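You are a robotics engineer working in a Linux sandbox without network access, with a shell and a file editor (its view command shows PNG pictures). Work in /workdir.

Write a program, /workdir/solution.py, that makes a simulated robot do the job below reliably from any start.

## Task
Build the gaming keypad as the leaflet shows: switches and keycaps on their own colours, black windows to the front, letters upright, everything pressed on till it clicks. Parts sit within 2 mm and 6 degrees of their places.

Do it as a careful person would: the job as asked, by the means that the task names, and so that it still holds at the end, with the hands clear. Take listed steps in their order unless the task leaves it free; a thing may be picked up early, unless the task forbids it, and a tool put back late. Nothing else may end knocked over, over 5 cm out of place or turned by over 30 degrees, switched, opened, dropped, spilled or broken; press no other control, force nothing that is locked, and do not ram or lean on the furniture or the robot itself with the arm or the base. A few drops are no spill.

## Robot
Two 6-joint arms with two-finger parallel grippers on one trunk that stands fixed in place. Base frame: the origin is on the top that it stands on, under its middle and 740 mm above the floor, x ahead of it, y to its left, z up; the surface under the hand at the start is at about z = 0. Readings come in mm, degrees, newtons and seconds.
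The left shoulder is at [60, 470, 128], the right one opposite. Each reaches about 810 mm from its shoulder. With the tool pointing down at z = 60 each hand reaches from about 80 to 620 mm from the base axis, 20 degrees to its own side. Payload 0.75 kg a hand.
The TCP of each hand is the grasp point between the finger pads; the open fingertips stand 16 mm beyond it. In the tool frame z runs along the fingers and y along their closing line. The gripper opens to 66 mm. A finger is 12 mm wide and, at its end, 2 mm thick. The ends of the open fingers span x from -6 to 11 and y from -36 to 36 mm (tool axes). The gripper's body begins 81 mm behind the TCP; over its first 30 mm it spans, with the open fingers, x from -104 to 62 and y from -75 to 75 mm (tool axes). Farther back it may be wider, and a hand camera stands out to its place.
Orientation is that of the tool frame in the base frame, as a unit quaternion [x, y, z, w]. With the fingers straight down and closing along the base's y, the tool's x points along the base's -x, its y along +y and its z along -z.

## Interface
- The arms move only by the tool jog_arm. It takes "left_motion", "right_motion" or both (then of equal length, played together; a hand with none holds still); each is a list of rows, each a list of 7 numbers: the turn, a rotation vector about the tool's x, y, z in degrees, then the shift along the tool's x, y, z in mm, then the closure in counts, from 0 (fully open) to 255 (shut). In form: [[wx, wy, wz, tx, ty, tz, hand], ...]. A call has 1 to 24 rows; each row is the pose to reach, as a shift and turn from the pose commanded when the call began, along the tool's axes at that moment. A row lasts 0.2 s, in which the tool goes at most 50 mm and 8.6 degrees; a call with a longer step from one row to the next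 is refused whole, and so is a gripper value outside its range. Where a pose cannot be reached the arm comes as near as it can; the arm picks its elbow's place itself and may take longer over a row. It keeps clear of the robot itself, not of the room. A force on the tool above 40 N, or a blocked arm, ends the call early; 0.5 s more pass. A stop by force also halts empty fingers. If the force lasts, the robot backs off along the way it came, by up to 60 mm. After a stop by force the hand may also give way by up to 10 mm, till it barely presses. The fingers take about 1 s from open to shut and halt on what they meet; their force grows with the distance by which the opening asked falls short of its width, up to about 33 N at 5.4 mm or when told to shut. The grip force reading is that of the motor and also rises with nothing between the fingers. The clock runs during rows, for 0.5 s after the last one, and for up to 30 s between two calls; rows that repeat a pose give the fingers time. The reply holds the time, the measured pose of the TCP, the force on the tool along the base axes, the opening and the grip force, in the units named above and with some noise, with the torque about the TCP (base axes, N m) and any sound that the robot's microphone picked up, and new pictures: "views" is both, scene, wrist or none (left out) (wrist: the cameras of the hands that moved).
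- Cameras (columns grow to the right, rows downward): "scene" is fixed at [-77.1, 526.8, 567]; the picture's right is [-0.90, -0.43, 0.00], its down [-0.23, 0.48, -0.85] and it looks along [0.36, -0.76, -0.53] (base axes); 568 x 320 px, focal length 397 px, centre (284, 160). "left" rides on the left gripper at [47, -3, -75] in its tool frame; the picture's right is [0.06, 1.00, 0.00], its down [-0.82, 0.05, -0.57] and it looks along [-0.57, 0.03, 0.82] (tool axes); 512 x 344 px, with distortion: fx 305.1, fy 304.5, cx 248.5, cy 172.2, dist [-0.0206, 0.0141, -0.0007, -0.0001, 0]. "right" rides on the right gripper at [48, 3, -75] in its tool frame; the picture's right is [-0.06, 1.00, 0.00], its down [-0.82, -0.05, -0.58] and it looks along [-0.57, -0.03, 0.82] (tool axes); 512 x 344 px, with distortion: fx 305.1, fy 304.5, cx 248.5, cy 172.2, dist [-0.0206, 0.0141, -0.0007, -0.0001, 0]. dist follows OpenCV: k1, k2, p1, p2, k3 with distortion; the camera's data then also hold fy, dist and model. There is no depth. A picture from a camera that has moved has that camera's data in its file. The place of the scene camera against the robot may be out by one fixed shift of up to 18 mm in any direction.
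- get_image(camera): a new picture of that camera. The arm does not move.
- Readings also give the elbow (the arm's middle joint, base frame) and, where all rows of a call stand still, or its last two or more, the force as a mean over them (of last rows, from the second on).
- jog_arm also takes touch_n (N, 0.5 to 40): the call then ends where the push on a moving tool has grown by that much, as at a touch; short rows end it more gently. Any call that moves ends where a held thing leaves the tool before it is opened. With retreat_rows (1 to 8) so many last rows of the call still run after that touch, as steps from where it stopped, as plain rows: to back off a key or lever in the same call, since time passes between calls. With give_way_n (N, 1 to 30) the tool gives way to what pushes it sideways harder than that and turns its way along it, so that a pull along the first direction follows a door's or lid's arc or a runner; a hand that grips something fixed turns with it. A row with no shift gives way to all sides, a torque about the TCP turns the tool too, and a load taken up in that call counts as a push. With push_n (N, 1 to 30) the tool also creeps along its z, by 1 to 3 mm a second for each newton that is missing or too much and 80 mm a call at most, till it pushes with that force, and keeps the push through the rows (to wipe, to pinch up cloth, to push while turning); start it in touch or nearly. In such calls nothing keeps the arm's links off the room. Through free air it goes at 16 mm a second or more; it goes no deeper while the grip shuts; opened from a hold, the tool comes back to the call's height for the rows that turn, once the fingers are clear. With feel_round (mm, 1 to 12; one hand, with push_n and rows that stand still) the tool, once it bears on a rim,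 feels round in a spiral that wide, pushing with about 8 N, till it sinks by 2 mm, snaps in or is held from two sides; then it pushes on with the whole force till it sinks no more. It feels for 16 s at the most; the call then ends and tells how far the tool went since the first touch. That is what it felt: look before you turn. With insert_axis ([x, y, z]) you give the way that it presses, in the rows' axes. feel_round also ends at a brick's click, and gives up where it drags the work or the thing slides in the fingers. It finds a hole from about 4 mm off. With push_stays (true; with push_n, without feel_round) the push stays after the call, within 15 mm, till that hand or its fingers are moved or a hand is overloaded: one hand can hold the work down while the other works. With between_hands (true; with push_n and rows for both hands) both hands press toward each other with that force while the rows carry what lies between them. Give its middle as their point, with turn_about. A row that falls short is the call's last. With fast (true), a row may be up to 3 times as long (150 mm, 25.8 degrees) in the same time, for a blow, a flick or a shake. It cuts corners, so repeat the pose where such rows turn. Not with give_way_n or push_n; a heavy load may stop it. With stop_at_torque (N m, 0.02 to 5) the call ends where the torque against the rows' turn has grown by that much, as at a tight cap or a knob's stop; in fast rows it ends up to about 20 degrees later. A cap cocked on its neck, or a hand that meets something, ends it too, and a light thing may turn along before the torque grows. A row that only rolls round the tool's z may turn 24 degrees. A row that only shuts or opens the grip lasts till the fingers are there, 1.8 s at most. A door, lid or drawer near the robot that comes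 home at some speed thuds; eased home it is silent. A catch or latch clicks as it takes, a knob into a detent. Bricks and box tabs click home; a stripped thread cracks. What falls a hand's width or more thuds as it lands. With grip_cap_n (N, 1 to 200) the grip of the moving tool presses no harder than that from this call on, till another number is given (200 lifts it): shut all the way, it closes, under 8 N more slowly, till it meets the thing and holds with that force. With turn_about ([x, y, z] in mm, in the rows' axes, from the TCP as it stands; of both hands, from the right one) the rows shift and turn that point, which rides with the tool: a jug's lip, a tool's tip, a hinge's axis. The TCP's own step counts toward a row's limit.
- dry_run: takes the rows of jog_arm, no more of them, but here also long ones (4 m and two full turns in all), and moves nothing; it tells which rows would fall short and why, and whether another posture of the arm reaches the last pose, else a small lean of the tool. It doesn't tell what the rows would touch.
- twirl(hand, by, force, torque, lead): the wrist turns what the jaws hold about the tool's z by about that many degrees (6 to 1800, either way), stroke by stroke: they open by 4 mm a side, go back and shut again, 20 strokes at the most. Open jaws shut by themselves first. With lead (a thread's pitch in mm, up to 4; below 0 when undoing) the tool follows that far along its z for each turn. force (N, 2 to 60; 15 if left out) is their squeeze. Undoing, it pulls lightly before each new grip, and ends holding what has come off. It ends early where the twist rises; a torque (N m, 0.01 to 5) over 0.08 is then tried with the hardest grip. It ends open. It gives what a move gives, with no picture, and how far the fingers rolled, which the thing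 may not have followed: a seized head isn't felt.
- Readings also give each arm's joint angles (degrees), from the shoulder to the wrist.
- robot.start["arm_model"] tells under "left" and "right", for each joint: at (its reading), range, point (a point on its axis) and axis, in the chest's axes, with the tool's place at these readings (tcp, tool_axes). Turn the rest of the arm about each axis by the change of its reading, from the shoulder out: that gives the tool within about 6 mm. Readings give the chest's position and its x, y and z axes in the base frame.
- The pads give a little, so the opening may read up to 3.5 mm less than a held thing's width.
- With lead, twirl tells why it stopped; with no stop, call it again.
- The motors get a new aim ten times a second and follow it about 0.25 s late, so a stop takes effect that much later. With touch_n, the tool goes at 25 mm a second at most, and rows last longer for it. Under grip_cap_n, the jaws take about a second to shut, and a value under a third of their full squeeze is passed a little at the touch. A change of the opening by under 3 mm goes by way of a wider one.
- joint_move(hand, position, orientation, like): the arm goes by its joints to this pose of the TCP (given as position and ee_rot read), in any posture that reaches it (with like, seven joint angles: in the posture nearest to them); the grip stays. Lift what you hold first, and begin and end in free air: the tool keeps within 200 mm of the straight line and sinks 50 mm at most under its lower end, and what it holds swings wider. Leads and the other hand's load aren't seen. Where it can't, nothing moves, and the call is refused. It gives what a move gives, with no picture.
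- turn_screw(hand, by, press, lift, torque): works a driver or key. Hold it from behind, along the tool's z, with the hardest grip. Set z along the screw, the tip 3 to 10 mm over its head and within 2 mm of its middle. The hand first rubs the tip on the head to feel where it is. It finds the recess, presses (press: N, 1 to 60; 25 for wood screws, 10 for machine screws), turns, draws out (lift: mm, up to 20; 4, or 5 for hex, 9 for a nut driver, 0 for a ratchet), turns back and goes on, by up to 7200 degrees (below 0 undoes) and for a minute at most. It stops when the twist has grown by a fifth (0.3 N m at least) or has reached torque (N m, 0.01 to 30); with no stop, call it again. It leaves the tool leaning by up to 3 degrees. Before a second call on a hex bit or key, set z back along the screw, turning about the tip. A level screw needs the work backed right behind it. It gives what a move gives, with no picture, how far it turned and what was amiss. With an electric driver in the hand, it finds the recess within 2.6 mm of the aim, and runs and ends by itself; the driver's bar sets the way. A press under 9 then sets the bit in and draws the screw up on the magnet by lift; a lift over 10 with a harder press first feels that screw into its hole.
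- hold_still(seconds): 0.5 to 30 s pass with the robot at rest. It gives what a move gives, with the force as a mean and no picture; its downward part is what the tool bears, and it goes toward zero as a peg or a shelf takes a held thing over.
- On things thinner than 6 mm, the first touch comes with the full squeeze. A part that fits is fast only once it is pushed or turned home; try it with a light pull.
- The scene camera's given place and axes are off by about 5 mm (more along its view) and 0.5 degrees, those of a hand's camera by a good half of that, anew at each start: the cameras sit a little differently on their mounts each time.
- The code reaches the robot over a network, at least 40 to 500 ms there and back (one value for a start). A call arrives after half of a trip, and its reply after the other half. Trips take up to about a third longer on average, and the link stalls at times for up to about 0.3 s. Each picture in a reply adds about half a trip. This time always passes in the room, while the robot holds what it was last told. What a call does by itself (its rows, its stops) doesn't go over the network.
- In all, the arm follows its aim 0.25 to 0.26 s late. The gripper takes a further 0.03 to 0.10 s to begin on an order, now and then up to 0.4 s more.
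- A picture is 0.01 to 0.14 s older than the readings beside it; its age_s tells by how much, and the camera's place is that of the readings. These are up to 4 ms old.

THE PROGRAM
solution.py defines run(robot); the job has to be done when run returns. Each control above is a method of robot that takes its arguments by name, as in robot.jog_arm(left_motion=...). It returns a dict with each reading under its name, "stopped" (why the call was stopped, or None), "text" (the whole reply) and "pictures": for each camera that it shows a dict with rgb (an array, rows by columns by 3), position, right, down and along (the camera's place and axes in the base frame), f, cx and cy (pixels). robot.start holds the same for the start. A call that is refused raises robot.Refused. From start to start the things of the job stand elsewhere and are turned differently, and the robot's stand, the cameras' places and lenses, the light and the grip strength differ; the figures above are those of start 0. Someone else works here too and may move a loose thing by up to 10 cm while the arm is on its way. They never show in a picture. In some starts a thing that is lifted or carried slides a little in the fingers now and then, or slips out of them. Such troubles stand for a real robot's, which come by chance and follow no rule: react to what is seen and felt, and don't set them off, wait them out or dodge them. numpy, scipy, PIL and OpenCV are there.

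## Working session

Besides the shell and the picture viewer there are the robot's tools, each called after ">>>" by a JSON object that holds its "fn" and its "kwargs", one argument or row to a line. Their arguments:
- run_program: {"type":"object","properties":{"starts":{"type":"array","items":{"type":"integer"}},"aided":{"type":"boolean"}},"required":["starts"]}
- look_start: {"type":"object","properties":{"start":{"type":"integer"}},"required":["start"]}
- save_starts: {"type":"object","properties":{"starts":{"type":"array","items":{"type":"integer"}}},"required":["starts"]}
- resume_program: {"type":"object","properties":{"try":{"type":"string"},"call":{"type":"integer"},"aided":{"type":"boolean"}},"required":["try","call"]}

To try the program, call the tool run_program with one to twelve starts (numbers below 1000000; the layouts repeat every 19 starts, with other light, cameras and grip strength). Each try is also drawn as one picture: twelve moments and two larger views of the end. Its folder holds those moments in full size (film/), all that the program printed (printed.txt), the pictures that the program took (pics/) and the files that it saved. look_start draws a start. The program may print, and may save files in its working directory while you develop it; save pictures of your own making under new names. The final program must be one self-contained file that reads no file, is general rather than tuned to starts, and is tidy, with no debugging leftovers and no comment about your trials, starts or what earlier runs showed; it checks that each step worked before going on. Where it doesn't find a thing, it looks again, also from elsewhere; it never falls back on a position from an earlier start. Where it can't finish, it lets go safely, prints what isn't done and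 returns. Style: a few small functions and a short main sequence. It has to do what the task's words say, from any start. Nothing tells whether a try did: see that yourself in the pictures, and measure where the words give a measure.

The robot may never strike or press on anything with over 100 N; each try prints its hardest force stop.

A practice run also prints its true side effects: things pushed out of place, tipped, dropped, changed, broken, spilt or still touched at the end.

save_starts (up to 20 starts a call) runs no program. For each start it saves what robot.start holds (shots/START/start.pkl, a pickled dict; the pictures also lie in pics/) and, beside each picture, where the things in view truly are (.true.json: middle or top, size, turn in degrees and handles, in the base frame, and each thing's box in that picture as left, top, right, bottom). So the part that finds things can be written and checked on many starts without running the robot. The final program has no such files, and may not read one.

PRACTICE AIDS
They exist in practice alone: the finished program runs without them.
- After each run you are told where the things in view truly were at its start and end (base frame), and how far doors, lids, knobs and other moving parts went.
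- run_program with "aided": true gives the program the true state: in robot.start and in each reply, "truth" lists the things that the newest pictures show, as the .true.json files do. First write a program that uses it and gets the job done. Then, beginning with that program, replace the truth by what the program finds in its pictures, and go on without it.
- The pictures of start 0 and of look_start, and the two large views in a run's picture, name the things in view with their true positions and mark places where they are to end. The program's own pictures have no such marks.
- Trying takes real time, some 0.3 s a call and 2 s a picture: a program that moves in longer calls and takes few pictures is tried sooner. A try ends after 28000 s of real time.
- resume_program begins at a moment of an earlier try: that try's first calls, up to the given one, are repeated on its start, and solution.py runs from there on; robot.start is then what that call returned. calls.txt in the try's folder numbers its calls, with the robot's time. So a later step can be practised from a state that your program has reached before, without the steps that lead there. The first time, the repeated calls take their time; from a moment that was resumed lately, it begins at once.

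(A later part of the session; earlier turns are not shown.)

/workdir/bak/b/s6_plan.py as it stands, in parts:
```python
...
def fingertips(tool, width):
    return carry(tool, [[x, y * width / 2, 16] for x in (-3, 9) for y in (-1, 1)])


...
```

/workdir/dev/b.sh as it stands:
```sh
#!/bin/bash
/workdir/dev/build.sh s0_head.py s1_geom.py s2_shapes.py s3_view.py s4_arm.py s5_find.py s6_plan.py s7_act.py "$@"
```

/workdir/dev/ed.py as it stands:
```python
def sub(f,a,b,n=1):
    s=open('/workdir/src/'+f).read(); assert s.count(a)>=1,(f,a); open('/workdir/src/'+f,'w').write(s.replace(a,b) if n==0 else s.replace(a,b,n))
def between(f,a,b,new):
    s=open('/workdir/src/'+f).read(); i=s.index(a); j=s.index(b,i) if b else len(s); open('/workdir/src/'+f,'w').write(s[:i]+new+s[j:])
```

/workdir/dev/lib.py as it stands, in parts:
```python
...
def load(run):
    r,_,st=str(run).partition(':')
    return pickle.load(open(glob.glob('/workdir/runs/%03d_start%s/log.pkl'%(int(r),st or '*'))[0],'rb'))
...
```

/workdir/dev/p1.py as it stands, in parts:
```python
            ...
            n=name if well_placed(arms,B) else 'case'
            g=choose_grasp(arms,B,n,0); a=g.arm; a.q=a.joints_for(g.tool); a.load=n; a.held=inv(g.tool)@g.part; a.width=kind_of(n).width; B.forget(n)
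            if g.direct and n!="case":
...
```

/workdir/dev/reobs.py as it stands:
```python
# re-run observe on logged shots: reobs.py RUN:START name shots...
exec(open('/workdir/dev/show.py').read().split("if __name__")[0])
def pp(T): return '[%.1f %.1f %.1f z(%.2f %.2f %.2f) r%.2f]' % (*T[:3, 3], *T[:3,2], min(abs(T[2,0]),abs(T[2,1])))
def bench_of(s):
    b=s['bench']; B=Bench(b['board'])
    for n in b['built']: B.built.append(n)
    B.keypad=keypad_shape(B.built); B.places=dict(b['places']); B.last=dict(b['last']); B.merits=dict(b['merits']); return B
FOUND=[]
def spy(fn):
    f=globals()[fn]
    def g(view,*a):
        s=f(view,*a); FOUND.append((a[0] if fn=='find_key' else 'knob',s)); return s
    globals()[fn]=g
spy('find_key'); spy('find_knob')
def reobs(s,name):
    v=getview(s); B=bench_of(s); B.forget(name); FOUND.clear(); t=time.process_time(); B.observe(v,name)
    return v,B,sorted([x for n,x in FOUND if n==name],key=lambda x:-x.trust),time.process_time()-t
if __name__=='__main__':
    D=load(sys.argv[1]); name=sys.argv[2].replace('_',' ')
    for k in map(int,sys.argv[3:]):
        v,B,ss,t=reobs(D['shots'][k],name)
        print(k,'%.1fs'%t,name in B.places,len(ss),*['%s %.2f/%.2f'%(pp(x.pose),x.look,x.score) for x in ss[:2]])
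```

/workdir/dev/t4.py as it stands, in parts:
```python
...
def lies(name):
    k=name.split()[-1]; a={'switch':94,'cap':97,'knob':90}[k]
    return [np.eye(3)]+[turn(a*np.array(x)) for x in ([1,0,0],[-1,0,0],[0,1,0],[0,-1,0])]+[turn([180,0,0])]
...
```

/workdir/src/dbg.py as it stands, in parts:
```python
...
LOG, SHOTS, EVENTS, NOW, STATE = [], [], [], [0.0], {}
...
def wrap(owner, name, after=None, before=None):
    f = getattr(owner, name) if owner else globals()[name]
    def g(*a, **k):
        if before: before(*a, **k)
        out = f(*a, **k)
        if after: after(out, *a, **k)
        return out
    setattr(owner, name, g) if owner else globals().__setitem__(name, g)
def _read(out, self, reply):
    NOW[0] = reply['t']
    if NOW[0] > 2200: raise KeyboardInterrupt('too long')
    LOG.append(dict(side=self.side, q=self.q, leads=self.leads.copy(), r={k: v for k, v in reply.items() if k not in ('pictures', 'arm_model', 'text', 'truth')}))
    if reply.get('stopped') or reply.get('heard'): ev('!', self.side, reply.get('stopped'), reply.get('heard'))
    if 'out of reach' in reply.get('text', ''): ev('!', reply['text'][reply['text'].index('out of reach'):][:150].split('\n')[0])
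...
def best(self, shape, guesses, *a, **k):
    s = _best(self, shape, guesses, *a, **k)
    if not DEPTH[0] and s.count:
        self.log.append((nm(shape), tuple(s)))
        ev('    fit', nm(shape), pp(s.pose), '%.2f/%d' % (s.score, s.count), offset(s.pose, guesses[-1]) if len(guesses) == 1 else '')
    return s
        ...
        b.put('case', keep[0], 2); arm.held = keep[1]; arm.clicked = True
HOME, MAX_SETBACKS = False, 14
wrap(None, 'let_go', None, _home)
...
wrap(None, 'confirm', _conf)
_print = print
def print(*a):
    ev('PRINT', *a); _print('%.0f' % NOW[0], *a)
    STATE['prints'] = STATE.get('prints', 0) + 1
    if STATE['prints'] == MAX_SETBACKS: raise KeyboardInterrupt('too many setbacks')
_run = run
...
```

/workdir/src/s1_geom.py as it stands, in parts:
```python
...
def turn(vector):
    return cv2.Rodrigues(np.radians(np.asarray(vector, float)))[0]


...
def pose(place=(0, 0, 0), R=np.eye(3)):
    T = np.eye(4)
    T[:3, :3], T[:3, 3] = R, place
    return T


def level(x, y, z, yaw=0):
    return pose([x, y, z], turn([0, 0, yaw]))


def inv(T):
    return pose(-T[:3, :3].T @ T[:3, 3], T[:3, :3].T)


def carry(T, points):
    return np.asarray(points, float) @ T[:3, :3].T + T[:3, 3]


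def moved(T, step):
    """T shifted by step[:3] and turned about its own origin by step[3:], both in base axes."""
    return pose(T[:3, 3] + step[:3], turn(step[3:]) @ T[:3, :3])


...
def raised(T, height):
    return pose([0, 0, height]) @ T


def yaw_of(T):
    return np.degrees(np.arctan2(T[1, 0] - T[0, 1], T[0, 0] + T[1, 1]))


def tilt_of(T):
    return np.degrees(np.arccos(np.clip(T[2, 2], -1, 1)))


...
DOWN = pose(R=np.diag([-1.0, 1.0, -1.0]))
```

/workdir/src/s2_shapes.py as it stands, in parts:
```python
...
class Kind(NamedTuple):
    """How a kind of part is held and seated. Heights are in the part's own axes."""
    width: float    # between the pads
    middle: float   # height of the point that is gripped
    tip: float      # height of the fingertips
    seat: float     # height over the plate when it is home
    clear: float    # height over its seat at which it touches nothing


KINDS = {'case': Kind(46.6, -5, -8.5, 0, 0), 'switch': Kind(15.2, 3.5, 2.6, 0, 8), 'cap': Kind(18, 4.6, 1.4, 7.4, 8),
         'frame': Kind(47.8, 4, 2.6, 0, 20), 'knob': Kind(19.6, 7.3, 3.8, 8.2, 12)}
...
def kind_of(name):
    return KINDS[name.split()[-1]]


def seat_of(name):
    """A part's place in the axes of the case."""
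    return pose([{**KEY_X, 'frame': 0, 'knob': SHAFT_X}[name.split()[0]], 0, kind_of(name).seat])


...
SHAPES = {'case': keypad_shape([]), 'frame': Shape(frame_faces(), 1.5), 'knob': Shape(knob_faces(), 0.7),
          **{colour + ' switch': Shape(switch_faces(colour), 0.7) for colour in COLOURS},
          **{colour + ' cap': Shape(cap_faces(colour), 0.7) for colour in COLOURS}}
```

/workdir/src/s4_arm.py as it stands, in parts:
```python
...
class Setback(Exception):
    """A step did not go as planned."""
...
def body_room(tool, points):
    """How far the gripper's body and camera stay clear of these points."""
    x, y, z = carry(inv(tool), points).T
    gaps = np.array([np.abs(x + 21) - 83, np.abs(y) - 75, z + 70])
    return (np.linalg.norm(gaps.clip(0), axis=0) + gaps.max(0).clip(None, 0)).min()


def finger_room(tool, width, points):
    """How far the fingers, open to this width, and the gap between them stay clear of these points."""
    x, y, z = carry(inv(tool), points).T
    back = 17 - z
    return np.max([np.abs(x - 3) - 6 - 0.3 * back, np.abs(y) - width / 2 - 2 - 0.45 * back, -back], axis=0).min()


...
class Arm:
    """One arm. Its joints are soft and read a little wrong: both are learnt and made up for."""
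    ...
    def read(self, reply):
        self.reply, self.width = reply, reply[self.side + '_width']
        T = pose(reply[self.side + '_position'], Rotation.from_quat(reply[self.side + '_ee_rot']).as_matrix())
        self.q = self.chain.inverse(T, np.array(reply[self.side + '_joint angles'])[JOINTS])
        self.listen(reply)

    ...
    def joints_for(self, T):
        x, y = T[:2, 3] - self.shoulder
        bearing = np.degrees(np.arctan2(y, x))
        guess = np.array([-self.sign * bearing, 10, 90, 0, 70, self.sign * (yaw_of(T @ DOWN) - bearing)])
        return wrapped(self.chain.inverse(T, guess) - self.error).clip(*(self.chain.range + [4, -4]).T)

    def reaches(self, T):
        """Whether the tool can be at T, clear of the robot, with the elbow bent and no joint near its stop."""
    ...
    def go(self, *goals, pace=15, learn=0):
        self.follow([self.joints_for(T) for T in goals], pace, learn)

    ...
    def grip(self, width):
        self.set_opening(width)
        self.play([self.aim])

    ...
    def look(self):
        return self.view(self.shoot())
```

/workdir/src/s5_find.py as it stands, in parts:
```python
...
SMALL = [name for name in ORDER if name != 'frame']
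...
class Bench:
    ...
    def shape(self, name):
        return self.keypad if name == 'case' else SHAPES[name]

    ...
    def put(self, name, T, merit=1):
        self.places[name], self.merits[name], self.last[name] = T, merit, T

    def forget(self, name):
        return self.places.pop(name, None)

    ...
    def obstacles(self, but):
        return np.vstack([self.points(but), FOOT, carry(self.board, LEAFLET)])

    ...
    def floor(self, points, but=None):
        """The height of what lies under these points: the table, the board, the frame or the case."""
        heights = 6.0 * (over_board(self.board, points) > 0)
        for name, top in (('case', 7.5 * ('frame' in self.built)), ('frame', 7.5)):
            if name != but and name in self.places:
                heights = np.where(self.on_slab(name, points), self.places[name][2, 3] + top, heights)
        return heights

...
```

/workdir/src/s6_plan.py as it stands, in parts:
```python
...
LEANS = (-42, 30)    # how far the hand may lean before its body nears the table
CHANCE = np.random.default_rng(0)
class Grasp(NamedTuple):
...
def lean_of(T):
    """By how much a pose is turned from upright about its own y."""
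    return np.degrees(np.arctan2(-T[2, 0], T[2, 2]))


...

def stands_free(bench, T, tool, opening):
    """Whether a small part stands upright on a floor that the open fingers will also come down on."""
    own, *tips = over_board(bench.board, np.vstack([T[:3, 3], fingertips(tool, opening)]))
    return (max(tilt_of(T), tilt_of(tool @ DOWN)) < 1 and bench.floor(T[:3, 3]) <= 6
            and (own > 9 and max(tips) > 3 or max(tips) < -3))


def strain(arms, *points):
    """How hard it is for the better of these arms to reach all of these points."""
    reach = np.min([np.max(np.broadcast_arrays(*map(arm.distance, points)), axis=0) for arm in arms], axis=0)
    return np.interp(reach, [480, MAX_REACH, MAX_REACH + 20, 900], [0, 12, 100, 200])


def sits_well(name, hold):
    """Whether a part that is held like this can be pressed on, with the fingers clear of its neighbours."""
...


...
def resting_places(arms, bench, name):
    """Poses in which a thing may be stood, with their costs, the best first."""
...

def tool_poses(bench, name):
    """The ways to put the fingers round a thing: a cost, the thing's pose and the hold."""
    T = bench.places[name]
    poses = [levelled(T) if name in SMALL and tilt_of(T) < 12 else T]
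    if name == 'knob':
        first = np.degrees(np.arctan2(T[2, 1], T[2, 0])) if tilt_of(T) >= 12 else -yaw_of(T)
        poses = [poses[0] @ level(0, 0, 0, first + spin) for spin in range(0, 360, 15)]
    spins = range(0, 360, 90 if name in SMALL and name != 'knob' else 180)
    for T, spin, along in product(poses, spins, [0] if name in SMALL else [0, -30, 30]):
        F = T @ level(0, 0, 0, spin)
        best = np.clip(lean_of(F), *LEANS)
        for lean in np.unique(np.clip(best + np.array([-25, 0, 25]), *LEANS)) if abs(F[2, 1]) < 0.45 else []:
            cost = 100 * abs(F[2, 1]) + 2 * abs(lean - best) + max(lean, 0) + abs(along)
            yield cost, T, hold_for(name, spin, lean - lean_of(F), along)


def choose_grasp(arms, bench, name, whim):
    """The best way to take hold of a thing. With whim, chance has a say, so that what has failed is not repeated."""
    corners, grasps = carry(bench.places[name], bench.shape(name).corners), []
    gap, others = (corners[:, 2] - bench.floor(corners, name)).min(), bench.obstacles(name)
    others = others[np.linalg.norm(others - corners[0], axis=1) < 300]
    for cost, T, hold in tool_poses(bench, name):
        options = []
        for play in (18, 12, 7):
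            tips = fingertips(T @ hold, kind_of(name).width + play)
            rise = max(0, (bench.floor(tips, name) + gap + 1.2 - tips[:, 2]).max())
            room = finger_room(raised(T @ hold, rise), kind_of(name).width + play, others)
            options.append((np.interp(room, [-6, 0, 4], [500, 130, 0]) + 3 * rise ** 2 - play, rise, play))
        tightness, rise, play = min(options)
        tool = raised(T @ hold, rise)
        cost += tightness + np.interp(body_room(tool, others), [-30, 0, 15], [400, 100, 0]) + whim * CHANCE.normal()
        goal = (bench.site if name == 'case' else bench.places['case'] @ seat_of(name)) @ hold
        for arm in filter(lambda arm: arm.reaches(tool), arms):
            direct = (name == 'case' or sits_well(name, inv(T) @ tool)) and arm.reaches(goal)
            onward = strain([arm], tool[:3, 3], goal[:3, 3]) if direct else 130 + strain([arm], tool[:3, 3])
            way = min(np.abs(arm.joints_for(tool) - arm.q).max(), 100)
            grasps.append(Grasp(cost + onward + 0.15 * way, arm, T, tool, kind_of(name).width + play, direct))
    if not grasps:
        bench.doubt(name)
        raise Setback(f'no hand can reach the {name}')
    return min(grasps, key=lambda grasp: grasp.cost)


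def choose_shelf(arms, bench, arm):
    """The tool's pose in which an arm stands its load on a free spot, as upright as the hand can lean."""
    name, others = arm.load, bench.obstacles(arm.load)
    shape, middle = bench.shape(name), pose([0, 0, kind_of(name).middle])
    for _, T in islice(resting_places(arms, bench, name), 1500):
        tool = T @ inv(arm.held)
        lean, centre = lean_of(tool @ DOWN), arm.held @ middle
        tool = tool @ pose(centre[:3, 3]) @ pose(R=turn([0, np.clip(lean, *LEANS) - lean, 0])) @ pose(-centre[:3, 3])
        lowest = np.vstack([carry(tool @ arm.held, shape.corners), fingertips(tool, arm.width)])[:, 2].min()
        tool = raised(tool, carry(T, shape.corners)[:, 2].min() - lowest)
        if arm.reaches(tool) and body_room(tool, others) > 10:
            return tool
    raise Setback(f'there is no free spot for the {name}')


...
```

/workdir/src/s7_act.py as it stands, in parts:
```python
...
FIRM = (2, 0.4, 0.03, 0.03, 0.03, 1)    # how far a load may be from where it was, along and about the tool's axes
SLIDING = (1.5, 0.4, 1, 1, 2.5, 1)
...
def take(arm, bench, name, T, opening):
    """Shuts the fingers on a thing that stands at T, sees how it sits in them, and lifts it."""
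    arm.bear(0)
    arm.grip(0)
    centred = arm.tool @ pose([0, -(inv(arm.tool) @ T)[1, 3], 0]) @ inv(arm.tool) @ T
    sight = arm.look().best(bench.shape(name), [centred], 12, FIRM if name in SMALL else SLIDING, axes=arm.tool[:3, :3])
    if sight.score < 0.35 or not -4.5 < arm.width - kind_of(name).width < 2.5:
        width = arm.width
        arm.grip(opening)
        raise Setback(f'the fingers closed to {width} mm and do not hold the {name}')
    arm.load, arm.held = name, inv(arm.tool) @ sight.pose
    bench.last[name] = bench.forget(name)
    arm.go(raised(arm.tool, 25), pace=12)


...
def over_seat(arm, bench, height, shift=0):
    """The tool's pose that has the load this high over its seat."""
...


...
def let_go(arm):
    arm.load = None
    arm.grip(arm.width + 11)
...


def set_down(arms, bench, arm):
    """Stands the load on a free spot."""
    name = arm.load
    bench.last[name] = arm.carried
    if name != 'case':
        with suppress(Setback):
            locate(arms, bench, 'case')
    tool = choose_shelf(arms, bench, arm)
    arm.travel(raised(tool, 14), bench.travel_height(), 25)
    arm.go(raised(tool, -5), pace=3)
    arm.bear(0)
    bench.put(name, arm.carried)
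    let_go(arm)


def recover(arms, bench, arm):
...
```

```bash
cd /workdir; cat > /tmp/e.py <<'EOF'
exec(open('/workdir/dev/ed.py').read())
sub('s2_shapes.py',"    width: float    # between the pads\n","")
between('s2_shapes.py',"KINDS = {","ORDER =","""KINDS = {'case': Kind(-5, -8.5, 0, 0), 'switch': Kind(3.5, 2.6, 0, 8), 'cap': Kind(4.6, 1.4, 7.4, 8),
         'frame': Kind(4, 2.6, 0, 20), 'knob': Kind(7.3, 3.8, 8.2, 12)}
""")
sub('s6_plan.py',"def stands_free(",'''def middle_of(name, T):
    return carry(T, [0, 0, kind_of(name).middle])


def span_of(name, hold):
    """How wide a thing is between the fingers."""
    return np.ptp(carry(inv(hold), SHAPES[name].corners)[:, 1])


def slant_of(name, hold):
    """By how much that differs from its width across its flats. Held on a slant, it may turn as the fingers shut."""
    return abs(span_of(name, hold) - span_of(name, pose()))


def stands_free(''')
sub('s6_plan.py',"def tool_poses(bench, name):\n    \"\"\"The ways to put the fingers round a thing: a cost, the thing's pose and the hold.\"\"\"",
 "def square_holds(bench, name):\n    \"\"\"The ways to put the fingers flat on a thing's sides: a cost, the thing's pose and the hold.\"\"\"")
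between('s6_plan.py',"def choose_grasp(","    if not grasps:",'''def rough_holds(bench, name):
    """The same for upright fingers across a small part, however it lies."""
    T = bench.places[name]
    for yaw, depth in product(range(0, 360, 15), (7, 2) if name in SMALL else ()):
        hold = inv(T) @ level(*middle_of(name, T), yaw) @ pose([3, 0, 16 - depth]) @ DOWN
        yield 170 - 6 * depth + 8 * slant_of(name, hold), T, hold


def fit_fingers(bench, name, T, hold, others):
    """Suits a hold to the floor and the neighbours. Returns a cost, the tool's pose and the opening."""
    corners, span, options = carry(T, bench.shape(name).corners), span_of(name, hold), []
    gap = (corners[:, 2] - bench.floor(corners, name)).min()
    for play in (18, 12, 7):
        tips = fingertips(T @ hold, span + play)
        rise = max(0, (bench.floor(tips, name) + np.clip(gap, -2, 4) + 1.2 - tips[:, 2]).max())
        room = finger_room(raised(T @ hold, rise), span + play, others)
        options.append((np.interp(room, [-6, 0, 4], [500, 130, 0]) + 3 * rise ** 2 - play, rise, span + play))
    cost, rise, opening = min(options)
    tool = raised(T @ hold, rise)
    return cost + np.interp(body_room(tool, others), [-30, 0, 15], [400, 100, 0]), tool, opening


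def choose_grasp(arms, bench, name, whim):
    """The best way to take hold of a thing. With whim, chance has a say, so that what has failed is not repeated."""
    others, grasps = bench.obstacles(name), []
    others = others[np.linalg.norm(others - bench.places[name][:3, 3], axis=1) < 300]
    for cost, T, hold in (*square_holds(bench, name), *rough_holds(bench, name)):
        tightness, tool, opening = fit_fingers(bench, name, T, hold, others)
        cost += tightness + whim * CHANCE.normal()
        goal = (bench.site if name == 'case' else bench.places['case'] @ seat_of(name)) @ hold
        for arm in filter(lambda arm: arm.reaches(tool), arms):
            direct = (name == 'case' or sits_well(name, inv(T) @ tool)) and arm.reaches(goal)
            onward = strain([arm], tool[:3, 3], goal[:3, 3]) if direct else 130 + strain([arm], tool[:3, 3])
            way = min(np.abs(arm.joints_for(tool) - arm.q).max(), 100)
            grasps.append(Grasp(cost + onward + 0.15 * way, arm, T, tool, opening, direct))
''')
between('s6_plan.py',"    shape, middle = bench.shape(name), pose(","        if arm.reaches(tool) and body_room(tool, others) > 10",'''    corners = bench.shape(name).corners
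    for _, T in islice(resting_places(arms, bench, name), 1500):
        hand = T @ inv(arm.held) @ DOWN
        yaw, lean = np.degrees(np.arctan2(-hand[0, 1], hand[1, 1])), np.clip(lean_of(hand), *LEANS)
        tool = level(0, 0, 0, yaw) @ pose(R=turn([0, lean, 0])) @ DOWN
        lowest = np.vstack([carry(tool @ arm.held, corners), fingertips(tool, arm.width)])[:, 2].min()
        shift = T[:3, 3] - middle_of(name, tool @ arm.held)
        tool = pose([*shift[:2], carry(T, corners)[:, 2].min() - lowest]) @ tool
''')
between('s7_act.py',"    centred = arm.tool @ pose(","    bench.last[name] = bench.forget(name)",'''    hold = inv(T) @ arm.tool
    span, rough = span_of(name, hold), name in SMALL and slant_of(name, hold) > 2.5
    T = pose(-arm.tool[:3, 1] * middle_of(name, inv(hold))[1]) @ T
    sight = arm.look().best(bench.shape(name), [T], 12, FIRM if name in SMALL else SLIDING, axes=arm.tool[:3, :3])
    if not 0.5 * span < arm.width < span + 2.5 or sight.score < 0.35 and not rough:
        width = arm.width
        arm.grip(opening)
        raise Setback(f'the fingers closed to {width} mm and do not hold the {name}')
    arm.load, arm.held = name, inv(arm.tool) @ (T if sight.score < 0.35 else sight.pose)
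''')
sub('s7_act.py',"    bench.put(name, arm.carried)\n    let_go(arm)","    bench.put(name, arm.carried)\n    if tilt_of(arm.carried) > 12:\n        bench.forget(name)\n    let_go(arm)")
sub('dbg.py',"_print = print",'''DROPS, DICE = {}, np.random.default_rng()
def _drop(o, arm, bench, reach):
    name = arm.load
    if DROP and name not in DROPS and len(bench.built) >= DROP_FROM:
        DROPS[name] = 1
        if DICE.random() > DROP: return
        small = name in SMALL; s = 1 if small else 0.25
        T = over_seat(arm, bench, DICE.uniform(22, 34) + 12 * (not small)) @ arm.held @ pose([0, 0, kind_of(name).middle])
        step = np.r_[DICE.normal(0, 6, 2), 0, DICE.uniform(-22, 22) * s, DICE.uniform(-22, 22) * s, DICE.uniform(-40, 40) * s]
        arm.go(moved(T, step) @ inv(T) @ over_seat(arm, bench, 0) @ pose([0, 0, 0]) if False else moved(T, step) @ inv(arm.held @ pose([0, 0, kind_of(name).middle])))
        bench.last[name], arm.load = arm.carried, None
        arm.grip(min(66, arm.width + 14))
        raise Setback('FORCED DROP')
DROP, DROP_FROM = 0, 0
wrap(None, 'sight_seat', _drop)
_print = print''')
sub('dbg.py',"moved(T, step) @ inv(T) @ over_seat(arm, bench, 0) @ pose([0, 0, 0]) if False else ","")
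sub('dbg.py',"    STATE['prints'] = STATE.get('prints', 0) + 1\n","    STATE['prints'] = STATE.get('prints', 0) + ('FORCED' not in str(a))\n")
sub('dbg.py',"if NOW[0] > 2200:","if NOW[0] > MAX_T:")
sub('dbg.py',"HOME, MAX_SETBACKS = False, 14","HOME, MAX_SETBACKS, MAX_T = False, 14, 2200")
open('/workdir/src/drop.py','w').write("DROP, MAX_SETBACKS, MAX_T = 0.8, 12, 2700\n")
EOF
python3 /tmp/e.py; grep -n "kind_of(.*)\.width\|kind\.width" src/s*.py; sed -i 's/a.width=kind_of(n).width/a.width=span_of(n,pose())/' dev/p1.py; export OMP_NUM_THREADS=1; python3 dev/p1.py 3 10; cat > /tmp/t.py <<'EOF'
exec(open('/workdir/dev/reobs.py').read().rsplit('if __name__',1)[0])
D=load('22:149')
class Rb: pass
rb=Rb(); rb.start=D['start']; arms=[Arm(rb,k) for k in ('left','right')]
for k in (27,28):
    v,B,ss,t=reobs(D['shots'][k],'yellow switch'); t=time.time()
    g=choose_grasp(arms,B,'yellow switch',0); print(g.cost,g.arm.side,g.tool[:3,3],yaw_of(g.tool@DOWN),tilt_of(g.tool@DOWN),g.opening,time.time()-t)
    a=g.arm; a.load='yellow switch'; a.held=inv(g.tool)@g.part; a.width=15; T=choose_shelf(arms,B,a); print(T[:3,3],tilt_of(T@DOWN),pp(T@a.held))
EOF
python3 /tmp/t.py
```

```text
3 (case l-7 [120 0 16 y-89 t0]) l-11 l-13 l-14 l-13 l-6 r1 r1 r-12 r-13 r-12 l-12 l-7 12s
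10 (case l-11 [120 -10 16 y-92 t0]) l-10 l-13 l-14 (blue switch l117 [290 180 10 y-92 t0]) l-1 l2 r-0 r-12 r-14 r-3 r-16 l-12 (knob r325 [304 -109 14 y86 t60]) (knob r170 [305 -112 8 y-92 t13]) r-12 19s
316.30960944917064 left [123.04  30.25  40.19] -75.00000000000003 0.0 38.080633591824636 0.5187015533447266
[118.93 123.75  23.68] 42.0 [123.5 122.5 9.3 z(0.44 -0.70 0.56) r0.58]
310.8744111317864 left [122.    28.51  37.9 ] -75.00000000000003 0.0 37.337439358519 0.7239968776702881
[113.44 122.82  23.51] 42.0 [118.0 122.2 9.3 z(0.56 -0.64 0.52) r0.50]
```

```bash
cd /workdir; cat > /tmp/e.py <<'EOF'
exec(open('/workdir/dev/ed.py').read())
sub('s6_plan.py',"(7, 2) if name in SMALL else ()","(11, 7, 3) if name in SMALL else ()")
sub('s6_plan.py',"yield 170 - 6 * depth","yield 175 - 5 * depth")
sub('s6_plan.py',"""    gap = (corners[:, 2] - bench.floor(corners, name)).min()
""","""    floors = bench.floor(corners, name)
    gap = (corners[:, 2] - floors).min() if floors.max() <= 6 else 0
""")
sub('s6_plan.py',"np.clip(gap, -2, 4)","gap")
open('/workdir/src/drop.py','w').write("DROP, DROP_FROM, MAX_SETBACKS, MAX_T = 1, int(DICE.choice([0, 1, 3, 5, 5, 7, 9])), 12, 1700\n")
EOF
python3 /tmp/e.py; export OMP_NUM_THREADS=1; python3 /tmp/t.py; dev/b.sh dbg.py drop.py; python3 -c "import solution"
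```

```text
318.30961203817634 left [123.04  30.25  39.19] -75.00000000000003 0.0 38.080633591824636 0.6859571933746338
[119.5  123.4   22.94] 42.0 [123.5 122.5 9.3 z(0.44 -0.70 0.56) r0.58]
343.66995901205115 right [122.73  34.01  36.9 ] 59.99999999999999 0.0 36.79202379715477 0.7970340251922607
[211.31  62.71  24.49] 29.999999999999993 [216.7 59.6 13.5 z(0.93 0.12 0.35) r0.12]
built
```

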